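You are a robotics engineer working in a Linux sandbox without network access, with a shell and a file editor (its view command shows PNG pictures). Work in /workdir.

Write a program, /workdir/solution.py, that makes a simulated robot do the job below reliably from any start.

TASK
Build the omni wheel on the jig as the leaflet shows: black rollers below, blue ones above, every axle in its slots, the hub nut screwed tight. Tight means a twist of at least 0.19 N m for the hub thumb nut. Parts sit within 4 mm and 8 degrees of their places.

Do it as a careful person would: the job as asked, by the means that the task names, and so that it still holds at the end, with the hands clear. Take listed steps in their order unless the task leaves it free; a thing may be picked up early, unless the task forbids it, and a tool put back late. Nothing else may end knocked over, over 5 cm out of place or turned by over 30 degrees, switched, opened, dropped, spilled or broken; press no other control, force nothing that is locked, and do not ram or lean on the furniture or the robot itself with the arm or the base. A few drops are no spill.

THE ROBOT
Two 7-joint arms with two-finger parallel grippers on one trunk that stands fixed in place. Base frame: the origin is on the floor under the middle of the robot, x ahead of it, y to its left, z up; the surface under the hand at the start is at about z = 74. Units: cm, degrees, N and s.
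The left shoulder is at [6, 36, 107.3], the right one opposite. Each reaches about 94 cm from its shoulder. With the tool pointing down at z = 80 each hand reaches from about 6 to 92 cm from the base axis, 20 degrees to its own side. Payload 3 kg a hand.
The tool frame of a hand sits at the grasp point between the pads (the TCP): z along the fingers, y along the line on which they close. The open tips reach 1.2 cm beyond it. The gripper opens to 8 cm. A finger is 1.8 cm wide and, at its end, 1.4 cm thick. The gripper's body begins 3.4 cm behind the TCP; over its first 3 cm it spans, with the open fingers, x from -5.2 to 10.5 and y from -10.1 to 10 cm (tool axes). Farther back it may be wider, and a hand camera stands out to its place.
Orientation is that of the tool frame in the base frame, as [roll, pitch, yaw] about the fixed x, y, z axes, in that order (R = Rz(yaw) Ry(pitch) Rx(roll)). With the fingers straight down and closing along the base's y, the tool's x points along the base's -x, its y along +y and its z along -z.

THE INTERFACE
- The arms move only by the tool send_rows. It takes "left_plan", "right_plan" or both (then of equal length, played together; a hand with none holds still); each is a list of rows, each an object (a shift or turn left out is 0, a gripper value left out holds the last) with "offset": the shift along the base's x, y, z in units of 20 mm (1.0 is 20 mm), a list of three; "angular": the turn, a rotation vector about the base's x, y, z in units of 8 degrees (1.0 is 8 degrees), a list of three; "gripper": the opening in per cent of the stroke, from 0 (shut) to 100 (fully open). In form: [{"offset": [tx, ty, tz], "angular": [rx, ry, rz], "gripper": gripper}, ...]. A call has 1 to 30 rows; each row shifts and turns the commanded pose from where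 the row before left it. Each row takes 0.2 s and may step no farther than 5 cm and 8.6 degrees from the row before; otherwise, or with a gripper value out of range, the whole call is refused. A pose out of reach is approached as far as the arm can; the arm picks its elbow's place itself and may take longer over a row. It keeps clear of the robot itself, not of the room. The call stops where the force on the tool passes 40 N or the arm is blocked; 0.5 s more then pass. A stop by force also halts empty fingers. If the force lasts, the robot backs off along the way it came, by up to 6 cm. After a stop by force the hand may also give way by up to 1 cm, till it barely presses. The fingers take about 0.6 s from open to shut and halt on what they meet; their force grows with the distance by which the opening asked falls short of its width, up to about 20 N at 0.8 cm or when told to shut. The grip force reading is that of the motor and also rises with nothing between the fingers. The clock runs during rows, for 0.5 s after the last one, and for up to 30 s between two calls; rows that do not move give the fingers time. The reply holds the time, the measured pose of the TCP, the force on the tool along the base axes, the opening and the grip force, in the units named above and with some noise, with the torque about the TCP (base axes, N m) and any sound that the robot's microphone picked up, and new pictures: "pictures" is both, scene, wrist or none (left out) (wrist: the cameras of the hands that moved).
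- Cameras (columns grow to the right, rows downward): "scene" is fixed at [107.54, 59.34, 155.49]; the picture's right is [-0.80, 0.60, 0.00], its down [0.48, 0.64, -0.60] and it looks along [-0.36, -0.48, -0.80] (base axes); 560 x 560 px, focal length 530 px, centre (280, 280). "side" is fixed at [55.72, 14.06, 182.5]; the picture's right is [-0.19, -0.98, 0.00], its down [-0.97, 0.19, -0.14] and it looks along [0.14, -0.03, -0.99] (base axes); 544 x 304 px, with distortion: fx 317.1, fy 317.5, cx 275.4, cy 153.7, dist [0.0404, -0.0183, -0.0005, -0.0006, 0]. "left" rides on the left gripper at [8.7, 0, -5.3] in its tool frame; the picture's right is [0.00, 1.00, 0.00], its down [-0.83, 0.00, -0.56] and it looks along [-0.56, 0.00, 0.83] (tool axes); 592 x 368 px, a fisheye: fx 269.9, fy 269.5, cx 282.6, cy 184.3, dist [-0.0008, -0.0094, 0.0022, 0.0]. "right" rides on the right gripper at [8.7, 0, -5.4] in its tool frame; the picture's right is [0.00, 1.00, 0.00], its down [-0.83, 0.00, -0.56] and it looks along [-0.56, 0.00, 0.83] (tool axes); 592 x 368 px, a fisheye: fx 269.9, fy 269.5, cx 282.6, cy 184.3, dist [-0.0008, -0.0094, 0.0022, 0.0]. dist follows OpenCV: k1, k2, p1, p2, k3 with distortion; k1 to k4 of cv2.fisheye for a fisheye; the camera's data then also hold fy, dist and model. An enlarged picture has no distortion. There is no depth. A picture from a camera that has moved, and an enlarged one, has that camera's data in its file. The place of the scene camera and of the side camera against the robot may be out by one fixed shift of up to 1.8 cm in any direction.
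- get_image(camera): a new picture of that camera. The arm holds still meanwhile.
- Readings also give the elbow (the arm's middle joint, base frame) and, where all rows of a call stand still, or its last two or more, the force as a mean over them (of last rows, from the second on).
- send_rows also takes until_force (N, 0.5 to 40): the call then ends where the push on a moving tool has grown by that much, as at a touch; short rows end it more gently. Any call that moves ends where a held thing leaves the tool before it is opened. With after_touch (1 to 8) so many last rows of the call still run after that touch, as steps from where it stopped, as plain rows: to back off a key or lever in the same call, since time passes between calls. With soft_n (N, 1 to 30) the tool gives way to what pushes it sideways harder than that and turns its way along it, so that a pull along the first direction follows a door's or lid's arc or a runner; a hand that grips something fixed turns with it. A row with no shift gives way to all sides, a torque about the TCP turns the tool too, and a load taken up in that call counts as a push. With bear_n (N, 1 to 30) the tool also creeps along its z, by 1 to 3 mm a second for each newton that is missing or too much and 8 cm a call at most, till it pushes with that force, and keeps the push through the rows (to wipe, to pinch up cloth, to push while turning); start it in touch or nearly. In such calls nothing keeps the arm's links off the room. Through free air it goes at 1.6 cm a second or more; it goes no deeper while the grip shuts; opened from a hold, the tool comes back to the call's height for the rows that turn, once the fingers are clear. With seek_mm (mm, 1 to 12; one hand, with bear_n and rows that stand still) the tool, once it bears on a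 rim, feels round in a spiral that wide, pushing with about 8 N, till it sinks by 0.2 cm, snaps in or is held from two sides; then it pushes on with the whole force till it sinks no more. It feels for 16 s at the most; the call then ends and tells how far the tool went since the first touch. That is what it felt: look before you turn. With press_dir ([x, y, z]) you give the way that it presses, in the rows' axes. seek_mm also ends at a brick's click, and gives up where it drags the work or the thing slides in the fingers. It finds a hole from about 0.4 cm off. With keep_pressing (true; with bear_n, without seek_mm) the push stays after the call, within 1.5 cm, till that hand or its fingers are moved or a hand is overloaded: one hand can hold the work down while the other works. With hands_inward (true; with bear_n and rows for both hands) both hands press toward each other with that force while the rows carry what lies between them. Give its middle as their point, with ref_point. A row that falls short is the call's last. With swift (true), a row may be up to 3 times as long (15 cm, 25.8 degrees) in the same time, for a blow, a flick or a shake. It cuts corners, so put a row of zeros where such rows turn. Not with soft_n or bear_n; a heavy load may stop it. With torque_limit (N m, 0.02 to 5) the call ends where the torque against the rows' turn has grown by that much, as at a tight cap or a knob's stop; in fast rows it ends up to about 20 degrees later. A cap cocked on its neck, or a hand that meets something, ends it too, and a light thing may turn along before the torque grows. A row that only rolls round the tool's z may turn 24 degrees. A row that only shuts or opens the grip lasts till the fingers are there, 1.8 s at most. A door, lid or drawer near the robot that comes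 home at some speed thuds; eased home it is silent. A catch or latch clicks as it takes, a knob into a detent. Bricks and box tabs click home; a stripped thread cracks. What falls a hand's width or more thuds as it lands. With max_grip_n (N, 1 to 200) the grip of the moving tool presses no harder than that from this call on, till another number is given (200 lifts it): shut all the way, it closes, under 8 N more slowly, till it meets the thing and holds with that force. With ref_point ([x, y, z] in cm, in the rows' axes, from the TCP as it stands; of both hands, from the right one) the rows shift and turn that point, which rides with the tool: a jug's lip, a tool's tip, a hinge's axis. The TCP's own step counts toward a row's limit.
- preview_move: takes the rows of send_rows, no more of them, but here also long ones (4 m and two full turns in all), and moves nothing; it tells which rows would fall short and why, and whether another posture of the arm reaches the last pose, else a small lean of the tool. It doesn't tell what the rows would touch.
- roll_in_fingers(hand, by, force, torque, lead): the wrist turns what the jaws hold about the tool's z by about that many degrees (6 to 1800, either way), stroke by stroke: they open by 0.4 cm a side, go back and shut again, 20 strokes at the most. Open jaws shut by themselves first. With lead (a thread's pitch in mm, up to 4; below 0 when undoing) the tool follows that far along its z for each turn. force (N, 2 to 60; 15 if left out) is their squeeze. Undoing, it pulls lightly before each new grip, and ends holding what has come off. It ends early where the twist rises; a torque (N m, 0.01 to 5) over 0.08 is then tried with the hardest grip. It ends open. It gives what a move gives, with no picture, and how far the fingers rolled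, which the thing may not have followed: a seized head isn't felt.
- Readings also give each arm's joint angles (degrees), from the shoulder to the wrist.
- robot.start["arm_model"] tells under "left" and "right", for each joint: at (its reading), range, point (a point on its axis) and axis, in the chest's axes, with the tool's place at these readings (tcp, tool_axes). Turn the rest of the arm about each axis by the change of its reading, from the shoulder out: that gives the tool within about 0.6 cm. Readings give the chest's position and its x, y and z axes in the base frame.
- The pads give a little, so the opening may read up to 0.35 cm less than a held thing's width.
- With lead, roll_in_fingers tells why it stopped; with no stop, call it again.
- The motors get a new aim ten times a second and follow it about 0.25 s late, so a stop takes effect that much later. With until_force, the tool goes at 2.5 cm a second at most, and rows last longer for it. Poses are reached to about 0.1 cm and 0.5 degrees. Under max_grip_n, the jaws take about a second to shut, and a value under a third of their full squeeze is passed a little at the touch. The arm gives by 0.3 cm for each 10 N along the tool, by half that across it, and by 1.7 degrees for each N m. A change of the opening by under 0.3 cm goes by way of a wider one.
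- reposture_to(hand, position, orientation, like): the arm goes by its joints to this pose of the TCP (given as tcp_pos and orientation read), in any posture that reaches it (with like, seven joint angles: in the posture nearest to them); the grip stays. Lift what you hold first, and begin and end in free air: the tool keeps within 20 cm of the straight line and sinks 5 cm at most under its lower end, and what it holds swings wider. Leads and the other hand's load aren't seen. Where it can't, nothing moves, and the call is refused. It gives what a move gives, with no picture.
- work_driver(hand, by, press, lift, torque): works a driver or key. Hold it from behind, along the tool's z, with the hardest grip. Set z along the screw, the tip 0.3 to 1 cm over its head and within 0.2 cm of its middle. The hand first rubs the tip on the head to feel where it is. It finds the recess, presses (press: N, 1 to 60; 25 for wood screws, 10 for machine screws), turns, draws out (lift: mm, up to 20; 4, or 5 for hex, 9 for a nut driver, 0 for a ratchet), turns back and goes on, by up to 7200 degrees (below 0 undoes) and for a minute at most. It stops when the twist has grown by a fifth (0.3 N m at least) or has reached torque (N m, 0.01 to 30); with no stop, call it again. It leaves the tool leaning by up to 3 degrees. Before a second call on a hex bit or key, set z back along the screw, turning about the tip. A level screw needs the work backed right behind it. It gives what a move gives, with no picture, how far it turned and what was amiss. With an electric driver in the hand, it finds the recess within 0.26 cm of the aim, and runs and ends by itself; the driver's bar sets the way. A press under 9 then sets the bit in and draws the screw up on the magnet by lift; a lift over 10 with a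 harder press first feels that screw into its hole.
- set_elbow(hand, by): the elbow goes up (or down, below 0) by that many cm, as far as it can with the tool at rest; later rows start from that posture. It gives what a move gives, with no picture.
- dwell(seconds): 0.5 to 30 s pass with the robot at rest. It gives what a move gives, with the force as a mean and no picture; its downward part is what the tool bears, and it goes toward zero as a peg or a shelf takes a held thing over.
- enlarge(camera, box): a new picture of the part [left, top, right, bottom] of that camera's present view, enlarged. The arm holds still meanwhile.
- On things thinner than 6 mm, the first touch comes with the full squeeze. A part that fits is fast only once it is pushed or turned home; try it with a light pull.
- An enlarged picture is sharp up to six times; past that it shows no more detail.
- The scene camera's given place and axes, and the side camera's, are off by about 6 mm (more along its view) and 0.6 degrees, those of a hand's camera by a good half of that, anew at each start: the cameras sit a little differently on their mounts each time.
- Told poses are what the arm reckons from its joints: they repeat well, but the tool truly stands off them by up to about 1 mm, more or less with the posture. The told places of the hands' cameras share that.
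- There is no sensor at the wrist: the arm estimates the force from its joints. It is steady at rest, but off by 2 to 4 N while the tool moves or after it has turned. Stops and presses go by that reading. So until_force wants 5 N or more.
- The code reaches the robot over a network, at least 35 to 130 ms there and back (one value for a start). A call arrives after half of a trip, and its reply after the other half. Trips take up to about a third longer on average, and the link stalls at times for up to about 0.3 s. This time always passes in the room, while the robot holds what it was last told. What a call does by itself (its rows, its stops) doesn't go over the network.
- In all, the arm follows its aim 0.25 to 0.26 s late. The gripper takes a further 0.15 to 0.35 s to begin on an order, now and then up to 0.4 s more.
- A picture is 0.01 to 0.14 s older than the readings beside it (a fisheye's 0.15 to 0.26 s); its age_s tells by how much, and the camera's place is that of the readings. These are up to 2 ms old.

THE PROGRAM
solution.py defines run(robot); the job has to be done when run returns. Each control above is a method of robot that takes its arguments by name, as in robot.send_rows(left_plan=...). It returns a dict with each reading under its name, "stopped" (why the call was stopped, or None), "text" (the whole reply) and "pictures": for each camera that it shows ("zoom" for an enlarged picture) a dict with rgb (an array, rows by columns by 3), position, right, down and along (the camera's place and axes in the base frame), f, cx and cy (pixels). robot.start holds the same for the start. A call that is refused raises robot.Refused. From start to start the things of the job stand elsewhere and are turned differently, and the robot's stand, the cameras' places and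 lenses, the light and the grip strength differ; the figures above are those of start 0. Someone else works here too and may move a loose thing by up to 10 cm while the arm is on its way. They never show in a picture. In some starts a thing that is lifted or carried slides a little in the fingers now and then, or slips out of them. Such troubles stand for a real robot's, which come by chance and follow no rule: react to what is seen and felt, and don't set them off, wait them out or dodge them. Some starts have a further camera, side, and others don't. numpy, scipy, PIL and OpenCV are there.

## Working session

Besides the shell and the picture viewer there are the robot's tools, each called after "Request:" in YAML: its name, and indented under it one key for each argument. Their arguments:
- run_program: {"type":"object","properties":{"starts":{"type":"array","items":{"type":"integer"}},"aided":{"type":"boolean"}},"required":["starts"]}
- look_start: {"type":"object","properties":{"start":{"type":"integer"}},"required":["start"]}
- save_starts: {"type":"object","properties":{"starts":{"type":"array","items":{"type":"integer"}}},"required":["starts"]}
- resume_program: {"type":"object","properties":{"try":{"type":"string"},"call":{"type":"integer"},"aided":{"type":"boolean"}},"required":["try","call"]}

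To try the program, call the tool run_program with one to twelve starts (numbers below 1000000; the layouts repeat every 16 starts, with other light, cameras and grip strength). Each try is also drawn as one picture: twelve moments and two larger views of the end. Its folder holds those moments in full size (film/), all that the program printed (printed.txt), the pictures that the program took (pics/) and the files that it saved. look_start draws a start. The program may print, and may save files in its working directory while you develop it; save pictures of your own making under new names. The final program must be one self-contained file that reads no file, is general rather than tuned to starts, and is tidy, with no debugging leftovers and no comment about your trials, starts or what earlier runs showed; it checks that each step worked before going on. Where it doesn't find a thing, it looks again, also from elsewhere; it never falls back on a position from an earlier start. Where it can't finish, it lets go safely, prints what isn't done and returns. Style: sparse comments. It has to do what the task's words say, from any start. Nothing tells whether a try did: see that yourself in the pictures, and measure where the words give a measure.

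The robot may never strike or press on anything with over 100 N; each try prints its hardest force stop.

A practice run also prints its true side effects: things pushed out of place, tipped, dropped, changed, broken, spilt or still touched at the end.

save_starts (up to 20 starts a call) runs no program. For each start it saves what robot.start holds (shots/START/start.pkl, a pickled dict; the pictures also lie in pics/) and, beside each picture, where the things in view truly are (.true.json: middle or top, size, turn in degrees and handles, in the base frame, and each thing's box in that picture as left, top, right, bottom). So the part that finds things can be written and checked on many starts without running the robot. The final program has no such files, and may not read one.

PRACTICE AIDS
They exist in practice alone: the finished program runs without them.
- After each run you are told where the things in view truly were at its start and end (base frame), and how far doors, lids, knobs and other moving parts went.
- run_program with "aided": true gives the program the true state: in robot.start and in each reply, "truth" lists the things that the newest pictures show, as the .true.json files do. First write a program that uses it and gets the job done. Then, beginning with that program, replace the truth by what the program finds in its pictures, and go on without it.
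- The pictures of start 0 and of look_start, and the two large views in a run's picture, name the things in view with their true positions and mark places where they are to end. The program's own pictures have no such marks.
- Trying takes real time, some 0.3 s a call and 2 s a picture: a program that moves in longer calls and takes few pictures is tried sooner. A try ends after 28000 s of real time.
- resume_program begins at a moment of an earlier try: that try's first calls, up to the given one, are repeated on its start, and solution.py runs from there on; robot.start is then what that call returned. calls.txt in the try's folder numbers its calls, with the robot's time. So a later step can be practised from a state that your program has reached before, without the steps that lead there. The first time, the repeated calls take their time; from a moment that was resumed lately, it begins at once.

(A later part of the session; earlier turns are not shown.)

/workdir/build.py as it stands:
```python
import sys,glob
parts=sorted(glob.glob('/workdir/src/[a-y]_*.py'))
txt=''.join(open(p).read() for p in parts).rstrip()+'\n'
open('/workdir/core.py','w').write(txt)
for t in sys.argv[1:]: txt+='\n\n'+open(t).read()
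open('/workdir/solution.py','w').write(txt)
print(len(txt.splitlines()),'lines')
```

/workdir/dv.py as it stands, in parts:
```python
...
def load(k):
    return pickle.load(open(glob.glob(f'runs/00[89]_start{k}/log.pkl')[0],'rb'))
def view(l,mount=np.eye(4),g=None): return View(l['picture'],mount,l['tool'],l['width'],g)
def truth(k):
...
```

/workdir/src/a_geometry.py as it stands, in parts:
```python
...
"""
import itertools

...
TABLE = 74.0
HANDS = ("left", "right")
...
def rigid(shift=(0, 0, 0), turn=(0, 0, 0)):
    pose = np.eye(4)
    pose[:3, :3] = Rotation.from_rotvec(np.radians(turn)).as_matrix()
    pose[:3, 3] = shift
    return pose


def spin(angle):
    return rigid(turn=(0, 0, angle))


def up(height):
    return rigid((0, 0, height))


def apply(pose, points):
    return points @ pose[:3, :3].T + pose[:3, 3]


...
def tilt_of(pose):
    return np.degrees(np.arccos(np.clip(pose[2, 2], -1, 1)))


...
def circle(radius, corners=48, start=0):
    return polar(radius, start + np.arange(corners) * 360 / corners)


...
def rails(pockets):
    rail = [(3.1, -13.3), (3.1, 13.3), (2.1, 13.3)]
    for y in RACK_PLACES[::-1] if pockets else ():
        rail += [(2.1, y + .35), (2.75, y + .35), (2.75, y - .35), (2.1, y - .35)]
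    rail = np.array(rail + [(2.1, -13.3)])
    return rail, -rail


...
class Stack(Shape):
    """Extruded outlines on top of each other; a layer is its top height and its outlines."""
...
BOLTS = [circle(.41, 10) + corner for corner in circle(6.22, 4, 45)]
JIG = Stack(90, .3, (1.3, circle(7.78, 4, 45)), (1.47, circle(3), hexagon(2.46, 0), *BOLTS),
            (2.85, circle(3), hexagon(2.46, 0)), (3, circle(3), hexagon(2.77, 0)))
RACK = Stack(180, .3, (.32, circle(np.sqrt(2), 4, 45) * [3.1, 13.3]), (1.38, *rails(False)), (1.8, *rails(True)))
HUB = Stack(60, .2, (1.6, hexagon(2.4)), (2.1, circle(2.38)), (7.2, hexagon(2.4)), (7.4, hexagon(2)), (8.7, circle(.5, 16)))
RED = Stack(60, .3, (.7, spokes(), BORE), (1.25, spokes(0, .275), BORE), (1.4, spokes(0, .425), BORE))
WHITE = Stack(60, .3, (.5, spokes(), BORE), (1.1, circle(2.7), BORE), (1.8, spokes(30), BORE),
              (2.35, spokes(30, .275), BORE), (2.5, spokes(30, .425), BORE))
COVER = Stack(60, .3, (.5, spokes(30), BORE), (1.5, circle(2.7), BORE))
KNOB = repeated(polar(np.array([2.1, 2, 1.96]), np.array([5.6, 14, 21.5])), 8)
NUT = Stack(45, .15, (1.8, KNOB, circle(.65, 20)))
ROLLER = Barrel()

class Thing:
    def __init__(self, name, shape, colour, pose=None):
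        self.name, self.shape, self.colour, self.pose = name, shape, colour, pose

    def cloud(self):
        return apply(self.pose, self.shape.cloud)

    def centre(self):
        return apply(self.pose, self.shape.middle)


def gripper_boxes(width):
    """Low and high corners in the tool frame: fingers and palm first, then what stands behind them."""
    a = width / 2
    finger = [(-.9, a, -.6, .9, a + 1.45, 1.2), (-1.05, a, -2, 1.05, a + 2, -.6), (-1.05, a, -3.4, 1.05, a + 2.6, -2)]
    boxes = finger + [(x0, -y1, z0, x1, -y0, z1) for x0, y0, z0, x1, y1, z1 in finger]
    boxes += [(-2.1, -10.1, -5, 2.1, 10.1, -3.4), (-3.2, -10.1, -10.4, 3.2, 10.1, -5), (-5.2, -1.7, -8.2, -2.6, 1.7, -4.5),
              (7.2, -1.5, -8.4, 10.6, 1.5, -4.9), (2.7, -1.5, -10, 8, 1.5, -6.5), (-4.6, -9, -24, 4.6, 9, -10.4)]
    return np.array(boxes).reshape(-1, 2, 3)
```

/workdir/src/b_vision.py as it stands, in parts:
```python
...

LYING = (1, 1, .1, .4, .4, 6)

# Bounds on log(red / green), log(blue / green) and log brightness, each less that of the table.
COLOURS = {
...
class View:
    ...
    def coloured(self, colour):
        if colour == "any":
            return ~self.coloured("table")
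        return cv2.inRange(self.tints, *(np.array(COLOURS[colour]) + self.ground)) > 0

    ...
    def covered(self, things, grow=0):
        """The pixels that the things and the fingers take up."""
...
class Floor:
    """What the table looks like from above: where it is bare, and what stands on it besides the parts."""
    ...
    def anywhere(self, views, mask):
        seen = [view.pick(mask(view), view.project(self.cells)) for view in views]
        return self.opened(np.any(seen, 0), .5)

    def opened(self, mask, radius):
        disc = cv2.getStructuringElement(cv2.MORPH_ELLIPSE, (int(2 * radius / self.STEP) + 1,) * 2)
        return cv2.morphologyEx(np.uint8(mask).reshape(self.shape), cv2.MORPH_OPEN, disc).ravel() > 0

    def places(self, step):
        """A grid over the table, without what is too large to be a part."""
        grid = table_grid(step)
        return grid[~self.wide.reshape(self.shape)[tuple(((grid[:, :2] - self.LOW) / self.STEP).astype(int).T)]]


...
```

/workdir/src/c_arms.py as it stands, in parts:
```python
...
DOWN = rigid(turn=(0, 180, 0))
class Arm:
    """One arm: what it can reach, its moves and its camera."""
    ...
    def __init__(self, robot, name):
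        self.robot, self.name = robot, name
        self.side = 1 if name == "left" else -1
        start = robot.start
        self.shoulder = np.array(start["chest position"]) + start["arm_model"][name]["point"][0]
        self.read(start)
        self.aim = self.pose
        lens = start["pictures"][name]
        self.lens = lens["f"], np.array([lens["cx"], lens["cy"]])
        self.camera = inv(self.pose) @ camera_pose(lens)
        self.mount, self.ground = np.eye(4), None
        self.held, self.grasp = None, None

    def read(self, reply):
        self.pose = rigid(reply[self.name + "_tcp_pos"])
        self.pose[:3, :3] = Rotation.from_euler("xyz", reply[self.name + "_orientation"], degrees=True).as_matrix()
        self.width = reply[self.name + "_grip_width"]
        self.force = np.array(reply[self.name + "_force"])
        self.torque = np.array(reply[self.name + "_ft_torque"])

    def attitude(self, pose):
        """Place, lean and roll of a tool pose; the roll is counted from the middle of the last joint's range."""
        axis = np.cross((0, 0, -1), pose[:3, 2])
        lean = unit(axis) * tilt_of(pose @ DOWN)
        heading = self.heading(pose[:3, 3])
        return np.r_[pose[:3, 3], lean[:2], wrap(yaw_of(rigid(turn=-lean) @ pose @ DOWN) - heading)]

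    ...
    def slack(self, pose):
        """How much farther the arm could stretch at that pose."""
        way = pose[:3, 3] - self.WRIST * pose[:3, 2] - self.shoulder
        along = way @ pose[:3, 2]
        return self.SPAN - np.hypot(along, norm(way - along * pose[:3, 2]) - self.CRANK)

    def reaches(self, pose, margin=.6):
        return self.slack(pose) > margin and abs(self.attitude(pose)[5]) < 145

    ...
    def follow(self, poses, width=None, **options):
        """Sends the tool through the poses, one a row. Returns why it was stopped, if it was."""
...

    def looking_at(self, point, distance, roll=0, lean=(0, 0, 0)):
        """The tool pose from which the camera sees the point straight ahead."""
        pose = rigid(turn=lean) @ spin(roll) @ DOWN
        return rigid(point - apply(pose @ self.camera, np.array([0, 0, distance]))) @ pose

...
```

View /workdir/v/a.png

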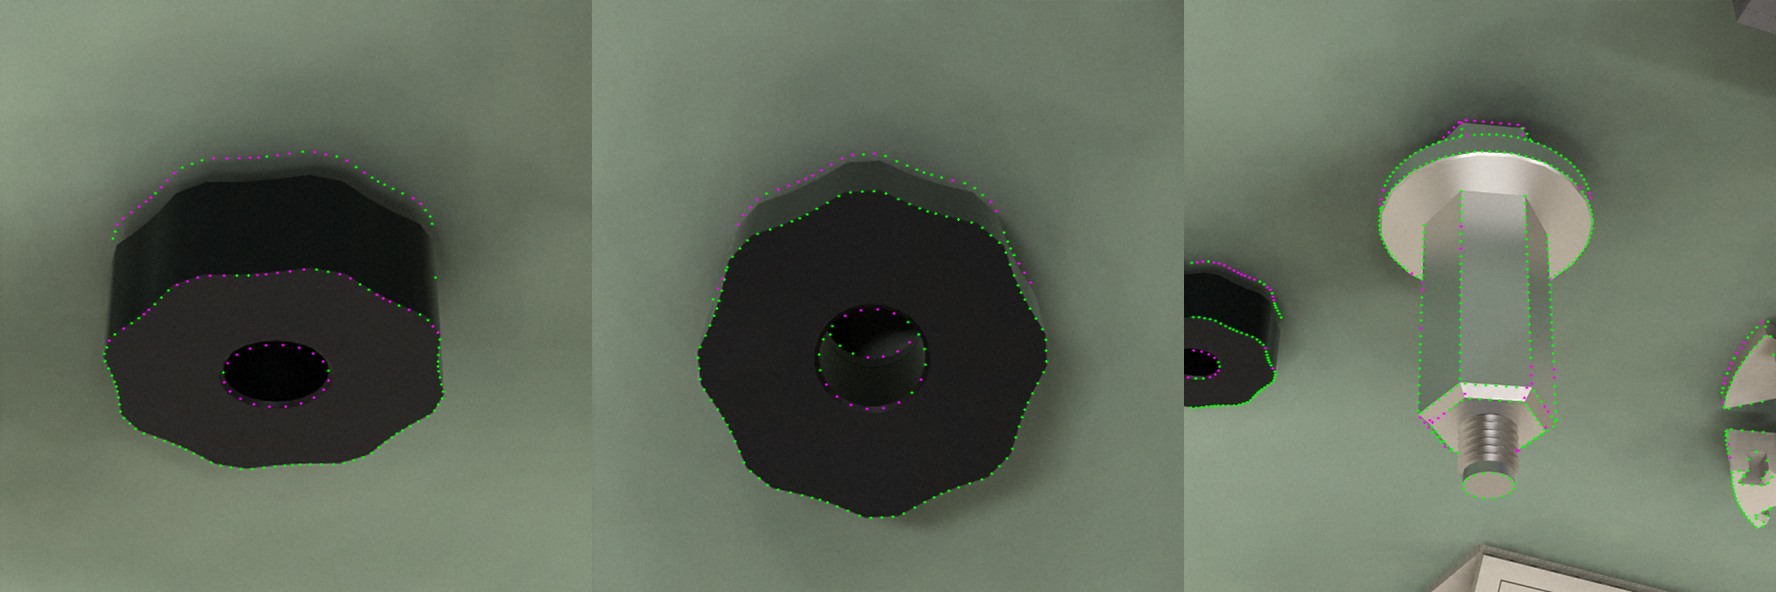

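```bash
cd /workdir; python3 - <<'E'
s=open('src/a_geometry.py').read()
s=s.replace("NUT = Stack(45, .15, (1.8, KNOB, circle(.65, 20)))","NUT = Stack(45, .15, (.4, circle(1.1, 24), circle(.65, 20)), (1.8, KNOB, circle(.65, 20)))")
s=s.replace("(1.8, *rails(True))","(1.78, *rails(True))").replace("JIG = Stack(90,","JIG = Stack(180,")
i=s.index("class Thing:"); j=s.index("    def cloud(self):")
s=s[:i]+'''class Thing:
    """A part or fixture. It follows what it is `on`: another thing or the arm that holds it."""

    def __init__(self, name, shape, colour, local=None, on=None):
        self.name, self.shape, self.colour, self.local, self.on = name, shape, colour, local, on

    @property
    def pose(self):
        return self.on.pose @ self.local if self.on else self.local

    @pose.setter
    def pose(self, pose):
        self.local = inv(self.on.pose) @ pose if self.on else pose

    def rest_on(self, carrier):
        pose, self.on = self.pose, carrier
        self.pose = pose

    def rides(self, carrier):
        return self.on is carrier or isinstance(self.on, Thing) and self.on.rides(carrier)

'''+s[j:]
open('src/a_geometry.py','w').write(s)

s=open('src/b_vision.py').read()
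s=s.replace('''LYING = (1, 1, .1, .4, .4, 6)

''','')
s=s.replace('''    def places(self, step):''','''    def clutter(self, views, things):
        """Points for what isn't a part: low things, and the leaflet as a wall that leans back."""
        free = self.anywhere(views, lambda view: (view.coloured("table") | view.covered(things, .8)) & ~view.covered([]))
        taken = self.opened(~free, .5)
        paper = self.anywhere(views, lambda view: view.coloured("pale"))
        paper = cv2.morphologyEx(np.uint8(paper).reshape(self.shape), cv2.MORPH_CLOSE, np.ones((15, 15)))
        paper = self.opened(paper.ravel() & taken, 4)
        depth = self.STEP * cv2.distanceTransform(np.uint8(paper).reshape(self.shape), cv2.DIST_L2, 3).ravel()
        sparse = (np.indices(self.shape) % 2 == 0).all(0).ravel()
        points = [self.cells[taken & sparse] + (0, 0, height) for height in (1, 2.8)]
        points += [self.cells[(depth > height / 5 - .5) & (depth <= height / 5) & (depth > 0)] + (0, 0, height) for height in range(4, 30, 2)]
        return np.vstack(points)

    def places(self, step):''')
open('src/b_vision.py','w').write(s)
s=open('src/c_arms.py').read()
s=s.replace("        self.held, self.grasp = None, None\n","")
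s=s.replace('''    def looking_at(''','''    def grip(self, width):
        self.follow([self.aim], width)

    def settle(self, goal):
        """Nudges the tool till it reads as standing at the goal."""
        for _ in range(4):
            if norm(goal[:3, 3] - self.pose[:3, 3]) < .045:
                break
            self.follow([rigid(.8 * (goal[:3, 3] - self.pose[:3, 3])) @ self.aim])

    def looking_at(''')
open('src/c_arms.py','w').write(s)
E
cat > src/d_plans.py <<'E'

# ---------------------------------------------------------------- grasps and clearance

Grip = collections.namedtuple("Grip", "pose shut wide cost")
Plan = collections.namedtuple("Plan", "cost arm grip take put")
MARGINS = np.array([.1] * 6 + [.25, .25, .4, .6, .6, .8])


def grips(places, yaw, leans, shut, wide):
    """Tool poses in a part's frame. The fingers lean about the line on which they close."""
    return [Grip(spin(yaw) @ rigid(place, (0, lean, 0)) @ DOWN, shut, wide, abs(lean) / 10)
            for place in places for lean in leans]


LEANS = 0, 10, -10, 20, 30, 40, 48
GRIPS = {
    HUB: grips([(0, 0, 7.3)], 30, LEANS, 2.4, 4),
    RED: grips([(4.4, 0, 1.5)], 30, LEANS, 1.2, 2.3) + grips([(-4.4, 0, 1.5)], 30, LEANS, 1.2, 2.3),
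    WHITE: grips([(4.4, 0, 2.3)], 0, LEANS, 1.2, 2.3) + grips([(-4.4, 0, 2.3)], 0, LEANS, 1.2, 2.3),
    COVER: grips([(0, 0, 1.6)], 0, LEANS, 5.4, 6.8),
    NUT: grips([(0, 0, 1.7)], 0, LEANS, 4.2, 5.8),
    ROLLER: grips([(0, 0, .3)], 0, (0,), 2.4, 3.1),
}


def twins(shape):
    """The turns that leave the shape as it is."""
    if shape is ROLLER:
        return [spin(yaw) @ rigid(turn=(roll, 0, 0)) for yaw in (0, 180) for roll in range(-32, 33, 4)]
    return [spin(yaw) for yaw in range(0, 360, shape.period)]


def backed(tool, distance):
    return tool @ up(-distance)


def room(tool, width, points):
    """How far the gripper stays outside its margins from the table and the points."""
    boxes = gripper_boxes(width)
    rise = tool[2, :3]
    lowest = tool[2, 3] + np.minimum(boxes[:, 0] * rise, boxes[:, 1] * rise).sum(1)
    least = (lowest - TABLE - MARGINS).min()
    local = apply(inv(tool), points)
    near = (abs(local) < (13, 12, 26)).all(1)
    local, height = local[near], points[near, 2]
    for (low, high), bottom, margin in zip(boxes, lowest, MARGINS):
        close = local[height > bottom - 2]
        if len(close):
            gap = np.maximum(low - close, close - high)
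            least = min(least, (norm(np.maximum(gap, 0), axis=1) + np.minimum(gap.max(1), 0)).min() - margin)
    return least


def strain(arm, tool):
    """How awkward a pose is for the arm."""
    if not arm.reaches(tool):
        return np.inf
    roll = abs(arm.attitude(tool)[5])
    return tilt_of(tool @ DOWN) / 20 + max(2 - arm.slack(tool), 0) + roll / 300 + max(roll - 120, 0) / 30


def easiest(arm, grip, poses, points):
    """Of the poses (with their costs) that a part may be taken as having, the one where this grip suits best."""
    options = [(cost + strain(arm, pose @ grip.pose), k, pose) for k, (cost, pose) in enumerate(poses)]
    for cost, _, pose in sorted(option for option in options if option[0] < np.inf):
        tool = pose @ grip.pose
        if all(room(at, grip.wide, points) > 0 for at in (tool, backed(tool, 1.5), backed(tool, 4), up(2) @ tool)):
            return cost, pose
    return np.inf, None


def best_plan(arms, thing, seats, points):
    """The arm and grip that take the thing to one of the seats most easily."""
    best = Plan(np.inf, None, None, None, None)
    takes = [(0, thing.pose @ twin) for twin in twins(thing.shape)]
    puts = [(cost, seat @ twin) for cost, seat in seats for twin in twins(thing.shape)]
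    for grip, arm in itertools.product(sorted(GRIPS[thing.shape], key=lambda grip: grip.cost), arms):
        if grip.cost < best.cost:
            cost, take = easiest(arm, grip, takes, points)
            if grip.cost + cost < best.cost:
                more, put = easiest(arm, grip, puts, points)
                if grip.cost + cost + more < best.cost:
                    best = Plan(grip.cost + cost + more, arm, grip, take, put)
    return best

E
sed -i 's/^import itertools$/import collections\nimport itertools/' src/a_geometry.py; python3 build.py
cat > t_plan.py <<'E'
from dv import *
import sys
class R: start=pickle.load(open('shots/0/start.pkl','rb'))
arms=[Arm(R,n) for n in HANDS]
NUTS={16:(88,-32),17:(72,-23),18:(82,-24),19:(75,-46),20:(90,-36),21:(80,-33),22:(93,-32),23:(82,-22),24:(68,-45),25:(82,-38),26:(61,-35),27:(70,8),28:(72,-38),29:(64,-34),30:(79,-35),31:(75,-34)}
def show(p):
    if p.arm is None: return '--'
    a,b=p.take@p.grip.pose,p.put@p.grip.pose
    return f"{p.arm.name[0]}{p.cost:.1f}[{tilt_of(a@DOWN):.0f}/{tilt_of(b@DOWN):.0f} s{p.arm.slack(a):.0f}/{p.arm.slack(b):.1f}]"
for k in map(int,sys.argv[1:]):
    t0=time.time(); T=truth(k); T['nut']=Thing('nut',NUT,'black',rigid((*NUTS[k],74)))
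    V=[view(l) for l in load(k) if l['tag']=='survey']; F=Floor(V); cl=F.clutter(V,list(T.values()))
    pts=lambda t:np.vstack([cl]+[x.cloud() for x in T.values() if x is not t])
    row=f"{k} {T['jig'].pose[:2,3].round()} "
    def go(n,seat,label=None,do=True):
        global row
        p=best_plan(arms,T[n],[(0,seat)],pts(T[n])); row+=f" {label or n}:{show(p)}"
        if do: T[n].pose=seat
    hub=T['jig'].pose@up(1.4)@spin(30); go('hub',hub); go('red',hub@up(2.1)); row+='\n     black'
    S=[hub@up(2.1)@spin(60*i)@rigid((6.4,0,.95),(0,0,90)) for i in range(6)]
    for i in range(6): go('black'+str(i),S[i],str(30+60*i),False)
    for i in range(6): T['black'+str(i)].pose=S[i]
    row+='\n    '; go('white',hub@up(3.5)); row+=' blue'
    S=[hub@up(3.5)@spin(60*i-30)@rigid((6.4,0,2.05),(0,0,90)) for i in range(6)]
    for i in range(6): go('blue'+str(i),S[i],str(60*i),False)
    for i in range(6): T['blue'+str(i)].pose=S[i]
    go('yellow',hub@up(6)); go('nut',hub@up(8.5)); print(row,len(cl),round(time.time()-t0))
E
export OMP_NUM_THREADS=1; python3 t_plan.py $(seq 16 23) > /tmp/o1 & python3 t_plan.py $(seq 24 31) > /tmp/o2; wait; cat /tmp/o1 /tmp/o2
```

```text
753 lines
16 [78.  9.]  hub:l1.0[0/0 s1/3.7] red:l0.5[0/0 s3/4.0]
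     black 30:-- 90:l1.4[0/20 s21/6.8] 150:l1.4[0/20 s22/15.4] 210:l1.2[0/20 s23/10.6] 270:-- 330:--
     white:r2.3[10/10 s4/3.3] blue 0:-- 60:l0.4[0/0 s5/2.3] 120:l0.6[0/0 s8/8.4] 180:l0.3[0/0 s11/9.6] 240:l0.4[0/0 s13/4.4] 300:-- yellow:l0.1[0/0 s7/3.7] nut:r5.5[20/20 s2/2.2] 21836 1
17 [78.  9.]  hub:r5.8[20/20 s7/0.9] red:l0.3[0/0 s7/4.1]
     black 30:-- 90:l1.4[0/20 s21/6.8] 150:l1.4[0/20 s22/15.4] 210:l1.2[0/20 s23/10.7] 270:-- 330:--
     white:r2.2[10/10 s5/3.3] blue 0:-- 60:l0.4[0/0 s5/2.4] 120:l0.6[0/0 s8/8.5] 180:l0.3[0/0 s11/9.6] 240:l0.4[0/0 s13/4.5] 300:-- yellow:l0.1[0/0 s11/3.8] nut:r4.9[20/20 s6/2.1] 23095 1
18 [83.  9.]  hub:r11.3[48/48 s10/1.0] red:l0.6[0/0 s4/2.9]
     black 30:-- 90:l1.5[0/20 s16/1.9] 150:l1.4[0/20 s17/10.8] 210:l1.2[0/20 s18/6.3] 270:-- 330:--
     white:-- blue 0:-- 60:-- 120:l0.6[0/0 s4/3.7] 180:l0.3[0/0 s7/5.0] 240:r1.5[0/20 s9/2.1] 300:-- yellow:l2.1[10/10 s2/2.4] nut:r9.4[40/40 s8/1.8] 21780 1
19 [78. -6.]  hub:r9.1[40/40 s2/2.8] red:l1.8[0/0 s3/0.7]
     black 30:-- 90:l1.5[0/20 s15/2.5] 150:r1.3[0/20 s9/9.2] 210:l1.3[0/20 s19/2.4] 270:r1.5[0/20 s3/6.2] 330:--
     white:r0.1[0/0 s8/4.1] blue 0:-- 60:-- 120:r0.3[0/0 s22/3.1] 180:r0.3[0/0 s21/8.4] 240:r0.5[0/0 s20/7.5] 300:r0.9[0/0 s18/1.5] yellow:l3.6[10/10 s12/0.6] nut:r0.1[0/0 s10/2.7] 24541 1
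20 [78.  4.]  hub:r2.9[10/10 s4/1.1] red:l0.7[0/0 s5/1.9]
     black 30:-- 90:l1.4[0/20 s19/5.7] 150:r1.4[0/20 s2/3.6] 210:l1.2[0/20 s22/8.1] 270:-- 330:--
     white:r0.2[0/0 s3/2.6] blue 0:-- 60:l2.1[0/0 s1/0.8] 120:l0.6[0/0 s5/6.8] 180:r0.3[0/0 s18/3.7] 240:l0.4[0/0 s10/2.2] 300:-- yellow:l0.3[0/0 s6/1.9] nut:r5.6[20/20 s2/2.9] 23828 1
21 [78.  4.]  hub:r2.9[10/10 s17/1.1] red:l0.4[0/0 s5/1.9]
     black 30:-- 90:l1.4[0/20 s19/5.7] 150:r1.4[0/20 s2/3.6] 210:l1.2[0/20 s22/8.1] 270:-- 330:--
     white:r0.2[0/0 s9/2.6] blue 0:-- 60:l2.1[0/0 s1/0.8] 120:l0.6[0/0 s5/6.8] 180:r0.3[0/0 s18/3.7] 240:l0.4[0/0 s10/2.2] 300:-- yellow:l0.3[0/0 s8/1.9] nut:r2.4[10/10 s8/1.8] 21256 1
22 [78. -1.]  hub:r2.2[10/10 s2/3.3] red:l0.5[0/0 s3/3.2]
     black 30:-- 90:l1.5[0/20 s17/4.2] 150:r1.3[0/20 s6/6.5] 210:l1.3[0/20 s21/5.4] 270:-- 330:--
     white:r0.2[0/0 s8/2.3] blue 0:-- 60:-- 120:l1.4[0/0 s1/4.9] 180:r0.3[0/0 s20/6.2] 240:r0.5[0/0 s18/5.7] 300:-- yellow:l2.2[10/10 s14/3.0] nut:r9.6[40/40 s2/8.7] 25245 1
23 [78. 14.]  hub:l6.9[30/30 s2/6.7] red:l0.2[0/0 s5/5.9]
     black 30:-- 90:l1.4[0/20 s22/7.6] 150:l1.4[0/20 s23/16.8] 210:l1.2[0/20 s23/12.8] 270:-- 330:--
     white:-- blue 0:-- 60:l0.4[0/0 s8/3.5] 120:l0.6[0/0 s11/9.8] 180:l0.3[0/0 s13/11.3] 240:l0.4[0/0 s16/6.4] 300:-- yellow:l0.2[0/0 s9/5.4] nut:r7.3[30/30 s7/1.8] 23953 1
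24 [78. -6.]  hub:r11.9[48/48 s1/2.4] red:l1.6[0/0 s4/0.8]
     black 30:-- 90:l1.5[0/20 s15/2.6] 150:r1.3[0/20 s9/9.1] 210:l1.3[0/20 s19/2.5] 270:r1.5[0/20 s3/6.1] 330:--
     white:r0.2[0/0 s10/4.1] blue 0:-- 60:-- 120:r0.3[0/0 s22/3.1] 180:r0.3[0/0 s21/8.3] 240:r0.5[0/0 s20/7.5] 300:r0.9[0/0 s18/1.4] yellow:l3.5[10/10 s15/0.7] nut:r0.1[0/0 s17/2.7] 26716 2
25 [78.  4.]  hub:r3.0[10/10 s16/1.1] red:l0.3[0/0 s3/1.9]
     black 30:-- 90:l1.4[0/20 s19/5.7] 150:r1.4[0/20 s2/3.6] 210:l1.2[0/20 s22/8.1] 270:-- 330:--
     white:r0.2[0/0 s3/2.6] blue 0:-- 60:l2.1[0/0 s1/0.8] 120:l0.6[0/0 s5/6.8] 180:r0.3[0/0 s18/3.7] 240:l0.4[0/0 s10/2.2] 300:-- yellow:l0.3[0/0 s11/1.9] nut:r2.4[10/10 s6/1.8] 20978 1
26 [78.  4.]  hub:r2.9[10/10 s12/1.1] red:l0.3[0/0 s5/1.9]
     black 30:-- 90:l1.4[0/20 s19/5.7] 150:r1.4[0/20 s2/3.6] 210:l1.2[0/20 s22/8.1] 270:-- 330:--
     white:r0.2[0/0 s3/2.6] blue 0:-- 60:l2.1[0/0 s1/0.8] 120:l0.6[0/0 s5/6.8] 180:r0.3[0/0 s18/3.7] 240:l0.4[0/0 s10/2.2] 300:-- yellow:l0.3[0/0 s3/1.9] nut:r2.4[10/10 s27/1.8] 24639 1
27 [78. 14.]  hub:r9.4[40/40 s4/1.4] red:l0.2[0/0 s6/5.9]
     black 30:-- 90:l1.4[0/20 s22/7.6] 150:l1.4[0/20 s23/16.8] 210:l1.2[0/20 s23/12.8] 270:-- 330:--
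     white:l0.7[0/0 s2/9.5] blue 0:-- 60:l0.4[0/0 s8/3.5] 120:l0.6[0/0 s11/9.8] 180:l0.3[0/0 s13/11.3] 240:l0.4[0/0 s16/6.4] 300:-- yellow:l0.1[0/0 s8/5.4] nut:l4.4[20/20 s12/4.8] 23565 2
28 [78. -6.]  hub:r2.1[10/10 s2/5.2] red:l1.8[0/0 s6/0.8]
     black 30:-- 90:l1.5[0/20 s15/2.6] 150:r1.3[0/20 s9/9.1] 210:l1.3[0/20 s19/2.5] 270:r1.5[0/20 s3/6.1] 330:--
     white:r0.1[0/0 s6/4.1] blue 0:-- 60:-- 120:r0.3[0/0 s22/3.1] 180:r0.3[0/0 s21/8.3] 240:r0.5[0/0 s20/7.5] 300:r0.9[0/0 s18/1.4] yellow:l3.6[10/10 s17/0.7] nut:r0.0[0/0 s14/2.7] 24167 1
29 [78.  4.]  hub:r3.0[10/10 s11/1.1] red:l0.6[0/0 s4/1.9]
     black 30:-- 90:l1.4[0/20 s19/5.7] 150:r1.4[0/20 s2/3.6] 210:l1.2[0/20 s22/8.1] 270:-- 330:--
     white:-- blue 0:-- 60:l2.1[0/0 s1/0.8] 120:l0.6[0/0 s5/6.8] 180:r0.3[0/0 s18/3.7] 240:l0.4[0/0 s10/2.2] 300:-- yellow:l0.3[0/0 s2/1.9] nut:r2.4[10/10 s24/1.8] 22160 1
30 [78.  4.]  hub:r3.1[10/10 s2/1.1] red:l0.4[0/0 s3/1.9]
     black 30:-- 90:l1.4[0/20 s19/5.7] 150:r1.4[0/20 s2/3.6] 210:l1.2[0/20 s22/8.2] 270:-- 330:--
     white:r0.2[0/0 s2/2.5] blue 0:-- 60:l2.0[0/0 s2/0.8] 120:l0.6[0/0 s5/6.8] 180:r0.3[0/0 s18/3.6] 240:l0.4[0/0 s10/2.2] 300:-- yellow:l0.2[0/0 s7/1.9] nut:r2.4[10/10 s9/1.7] 22720 1
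31 [78. -1.]  hub:r2.1[10/10 s3/3.3] red:l0.4[0/0 s6/3.2]
     black 30:-- 90:l1.5[0/20 s17/4.2] 150:r1.3[0/20 s6/6.5] 210:l1.3[0/20 s21/5.4] 270:-- 330:--
     white:r0.2[0/0 s8/2.3] blue 0:-- 60:-- 120:l1.4[0/0 s1/4.9] 180:r0.3[0/0 s20/6.2] 240:r0.5[0/0 s18/5.7] 300:-- yellow:l2.9[10/10 s17/1.5] nut:r1.3[0/0 s11/0.7] 25513 1
```

```bash
cd /workdir && ls -R src dev && cat build.py && cat src/a_geometry.py
```

```text
dev:
collect.py

src:
a_geometry.py
b_vision.py
c_arms.py
d_plans.py
import sys,glob
parts=sorted(glob.glob('/workdir/src/[a-y]_*.py'))
txt=''.join(open(p).read() for p in parts).rstrip()+'\n'
open('/workdir/core.py','w').write(txt)
for t in sys.argv[1:]: txt+='\n\n'+open(t).read()
open('/workdir/solution.py','w').write(txt)
print(len(txt.splitlines()),'lines')
"""Builds the omni wheel on its jig: hub, red plate, black rollers, white plate, blue rollers, cover, nut.

Every part is found by fitting a model of its edges to wrist pictures. Grasps and paths are
chosen against the same models. Lengths are in cm, angles in degrees, poses are 4 x 4 matrices.
"""
import collections
import itertools

import cv2
import numpy as np
from numpy.linalg import inv, norm
from scipy.spatial import cKDTree
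from scipy.spatial.transform import Rotation

TABLE = 74.0
HANDS = ("left", "right")


class Trouble(Exception):
    """A step did not go as planned."""


# ---------------------------------------------------------------- poses

def rigid(shift=(0, 0, 0), turn=(0, 0, 0)):
    pose = np.eye(4)
    pose[:3, :3] = Rotation.from_rotvec(np.radians(turn)).as_matrix()
    pose[:3, 3] = shift
    return pose


def spin(angle):
    return rigid(turn=(0, 0, angle))


def up(height):
    return rigid((0, 0, height))


def apply(pose, points):
    return points @ pose[:3, :3].T + pose[:3, 3]


def turn_of(pose):
    return np.degrees(Rotation.from_matrix(pose[:3, :3]).as_rotvec())


def yaw_of(pose):
    return np.degrees(np.arctan2(pose[1, 0], pose[0, 0]))


def tilt_of(pose):
    return np.degrees(np.arccos(np.clip(pose[2, 2], -1, 1)))


def wrap(angle, period=360):
    return (angle + period / 2) % period - period / 2


def unit(v):
    return v / (norm(v, axis=-1, keepdims=True) + 1e-12)


def thin(points, count):
    return points[np.linspace(0, len(points) - 1, min(count, len(points))).astype(int)]


def crossing(start, end, low, high):
    """Where, from 0 to 1, each segment enters and leaves a box."""
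    step = end - start + 1e-9
    a, b = (low - start) / step, (high - start) / step
    return np.maximum(np.minimum(a, b).max(-1), 0), np.minimum(np.maximum(a, b).min(-1), 1)


# ---------------------------------------------------------------- shapes

def polar(radius, angle):
    angle = np.radians(angle)
    return np.stack([radius * np.cos(angle), radius * np.sin(angle)], -1)


def circle(radius, corners=48, start=0):
    return polar(radius, start + np.arange(corners) * 360 / corners)


def hexagon(across, start=30):
    return circle(across / np.sqrt(3), 6, start)


def repeated(half, count, start=0):
    """An outline of `count` equal sectors, from the half of one that lies above the x axis."""
    half = np.array(half, float)
    sector = np.vstack([half[::-1] * [1, -1], half])
    return np.vstack([sector @ spin(start + k * 360 / count)[:2, :2].T for k in range(count)])


def spokes(start=0, pocket=0):
    """Six spokes with a roller's gap at `start`, and axle pockets of that half width."""
    notch = [(6.4 - pocket, 2), (6.4 - pocket, 2.7), (6.4 + pocket, 2.7), (6.4 + pocket, 2)]
    half = [*polar(2.7, np.array([5.7, 17.2])), (5.6, 2.54), (5.6, 2)]
    return repeated(half + (notch if pocket else []) + [*polar(7.5, np.array([15.47, 21.3, 27.1]))], 6, start)


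def rails(pockets):
    rail = [(3.1, -13.3), (3.1, 13.3), (2.1, 13.3)]
    for y in RACK_PLACES[::-1] if pockets else ():
        rail += [(2.1, y + .35), (2.75, y + .35), (2.75, y - .35), (2.1, y - .35)]
    rail = np.array(rail + [(2.1, -13.3)])
    return rail, -rail


class Shape:
    def survey(self, points):
        """Keeps the bounds, points on the faces that look up, and a cloud for clearance checks."""
        self.low, self.high = points.min(0) - .02, points.max(0) + .02
        self.middle = (self.low + self.high) / 2
        self.radius = norm(points[:, :2], axis=1).max()
        pitch = min(.5, self.radius / 8)
        grid = np.mgrid[self.low[0]:self.high[0]:pitch, self.low[1]:self.high[1]:pitch, self.high[2]:self.low[2]:-.05]
        grid = np.moveaxis(grid, 0, -1).reshape(-1, grid.shape[-1], 3)
        solid = self.inside(grid)
        self.tops = grid[np.arange(len(grid)), solid.argmax(1)][solid.any(1)]
        points = np.vstack([points, self.tops])
        self.cloud = points[np.unique(np.round(points / .3), axis=0, return_index=True)[1]]

    def hides(self, points, eye):
        enter, leave = crossing(points, eye, self.low, self.high)
        near = np.flatnonzero(enter < leave)
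        share = enter[near, None] + (leave - enter)[near, None] * np.linspace(.1, 1, 36) ** 1.6
        hidden = np.zeros(len(points), bool)
        hidden[near] = self.inside(points[near, None] + share[..., None] * (eye - points[near, None])).any(1)
        return hidden


class Stack(Shape):
    """Extruded outlines on top of each other; a layer is its top height and its outlines."""
    CELL = .025

    def __init__(self, period, step, *layers):
        self.period, self.rests = period, [(np.eye(4), period)]
        self.levels = np.array([0] + [layer[0] for layer in layers])
        self.half = (np.abs(np.vstack([o for layer in layers for o in layer[1:]])).max(0) / self.CELL).astype(int) + 3
        self.solid = np.zeros((len(layers) + 2, *(2 * self.half[::-1] + 1)), np.uint8)
        edges = []
        for k, (top, *outlines) in enumerate(layers):
            cv2.fillPoly(self.solid[k + 1], [np.int32((o / self.CELL + self.half) * 16 + .5) for o in outlines], 1, shift=4)
            for outline in outlines:
                edges += self.trace(outline, self.levels[k], top, step)
        points, along = np.array(edges)[:, :3], np.array(edges)[:, 3:]
        upright = along[:, 2] > 0
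        first = np.where(upright[:, None], [1, 0, 0], [0, 0, 1])
        around = np.einsum("kc,cnd->nkd", circle(1, 12, 15), np.array([first, np.cross(along, first)]))
        filled = self.inside(points[:, None] + .07 * around)
        crease = (filled.sum(1) >= 1) & (filled.sum(1) <= 4 + upright)
        self.creases = points[crease], along[crease], -unit((around * filled[..., None]).sum(1))[crease]
        self.survey(points[crease])

    @staticmethod
    def trace(outline, bottom, top, step):
        edges = []
        for before, corner, after in zip(np.roll(outline, 1, 0), outline, np.roll(outline, -1, 0)):
            side = after - corner
            count = max(1, round(norm(side) / step))
            edges += [(*(corner + side * (k + .5) / count), z, *unit(side), 0) for k in range(count) for z in (bottom, top)]
            if unit(side) @ unit(corner - before) < .8:
                count = int((top - bottom) / step)
                edges += [(*corner, bottom + (top - bottom) * (k + .5) / count, 0, 0, 1) for k in range(count)]
        return edges

    def inside(self, points):
        cell = np.clip(points[..., :2] / self.CELL + self.half + .5, 0, 2 * self.half).astype(int)
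        return self.solid[np.searchsorted(self.levels, points[..., 2]), cell[..., 1], cell[..., 0]] > 0

    def edges(self, eye):
        return self.creases


class Barrel(Shape):
    """A roller with its axle along x."""
    period = 180
    END, AXLE, PIN, BELLY, TAPER = 1.9, 2.59, .235, 1.19, .24 / 1.9 ** 2

    def __init__(self):
        self.rests = [(up(self.BELLY), 180)]
        x, angle = np.mgrid[-self.AXLE:self.AXLE:21j, 0:360:20].reshape(2, -1)
        self.survey(np.c_[x, polar(self.girth(x), angle)])

    def girth(self, x):
        return np.where(abs(x) <= self.END, self.BELLY - self.TAPER * x ** 2, self.PIN)

    def inside(self, points):
        return (abs(points[..., 0]) < self.AXLE) & (norm(points[..., 1:], axis=-1) < self.girth(points[..., 0]))

    def edges(self, eye):
        found = []
        for end, count in ((self.END, 40), (self.AXLE, 14)):
            rim = circle(1, count)
            for sign in (-1, 1):
                x = np.full(count, sign * end)
                found.append((np.c_[x, rim * self.girth(end)], np.c_[0 * x, -rim[:, 1], rim[:, 0]], unit(np.c_[x / end, rim])))
        for x in (np.linspace(-1.8, 1.8, 26), np.linspace(2.05, 2.45, 4), -np.linspace(2.05, 2.45, 4)):
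            girth, slope = self.girth(x), np.where(abs(x) < self.END, -2 * self.TAPER * x, 0)
            cosine = (girth + slope * (eye[0] - x)) / norm(eye[1:])
            for sign in (-1, 1):
                out = polar(1, np.degrees(np.arctan2(eye[2], eye[1]) + sign * np.arccos(np.clip(cosine, -1, 1))))
                outline = np.c_[x, out * girth[:, None]]
                found.append([part[abs(cosine) < .9] for part in (outline, unit(np.gradient(outline, axis=0)), np.c_[0 * x, out])])
        return [np.vstack(part) for part in zip(*found)]


RACK_PLACES = 4.6 * (np.arange(6) - 2.5)
BORE = hexagon(2.45)
BOLTS = [circle(.41, 10) + corner for corner in circle(6.22, 4, 45)]
JIG = Stack(180, .3, (1.3, circle(7.78, 4, 45)), (1.47, circle(3), hexagon(2.46, 0), *BOLTS),
            (2.85, circle(3), hexagon(2.46, 0)), (3, circle(3), hexagon(2.77, 0)))
RACK = Stack(180, .3, (.32, circle(np.sqrt(2), 4, 45) * [3.1, 13.3]), (1.38, *rails(False)), (1.78, *rails(True)))
HUB = Stack(60, .2, (1.6, hexagon(2.4)), (2.1, circle(2.38)), (7.2, hexagon(2.4)), (7.4, hexagon(2)), (8.7, circle(.5, 16)))
RED = Stack(60, .3, (.7, spokes(), BORE), (1.25, spokes(0, .275), BORE), (1.4, spokes(0, .425), BORE))
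WHITE = Stack(60, .3, (.5, spokes(), BORE), (1.1, circle(2.7), BORE), (1.8, spokes(30), BORE),
              (2.35, spokes(30, .275), BORE), (2.5, spokes(30, .425), BORE))
COVER = Stack(60, .3, (.5, spokes(30), BORE), (1.5, circle(2.7), BORE))
KNOB = repeated(polar(np.array([2.1, 2, 1.96]), np.array([5.6, 14, 21.5])), 8)
NUT = Stack(45, .15, (.4, circle(1.1, 24), circle(.65, 20)), (1.8, KNOB, circle(.65, 20)))
ROLLER = Barrel()


class Thing:
    """A part or fixture. It follows what it is `on`: another thing or the arm that holds it."""

    def __init__(self, name, shape, colour, local=None, on=None):
        self.name, self.shape, self.colour, self.local, self.on = name, shape, colour, local, on

    @property
    def pose(self):
        return self.on.pose @ self.local if self.on else self.local

    @pose.setter
    def pose(self, pose):
        self.local = inv(self.on.pose) @ pose if self.on else pose

    def rest_on(self, carrier):
        pose, self.on = self.pose, carrier
        self.pose = pose

    def rides(self, carrier):
        return self.on is carrier or isinstance(self.on, Thing) and self.on.rides(carrier)

    def cloud(self):
        return apply(self.pose, self.shape.cloud)

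    def centre(self):
        return apply(self.pose, self.shape.middle)


def gripper_boxes(width):
    """Low and high corners in the tool frame: fingers and palm first, then what stands behind them."""
    a = width / 2
    finger = [(-.9, a, -.6, .9, a + 1.45, 1.2), (-1.05, a, -2, 1.05, a + 2, -.6), (-1.05, a, -3.4, 1.05, a + 2.6, -2)]
    boxes = finger + [(x0, -y1, z0, x1, -y0, z1) for x0, y0, z0, x1, y1, z1 in finger]
    boxes += [(-2.1, -10.1, -5, 2.1, 10.1, -3.4), (-3.2, -10.1, -10.4, 3.2, 10.1, -5), (-5.2, -1.7, -8.2, -2.6, 1.7, -4.5),
              (7.2, -1.5, -8.4, 10.6, 1.5, -4.9), (2.7, -1.5, -10, 8, 1.5, -6.5), (-4.6, -9, -24, 4.6, 9, -10.4)]
    return np.array(boxes).reshape(-1, 2, 3)
```

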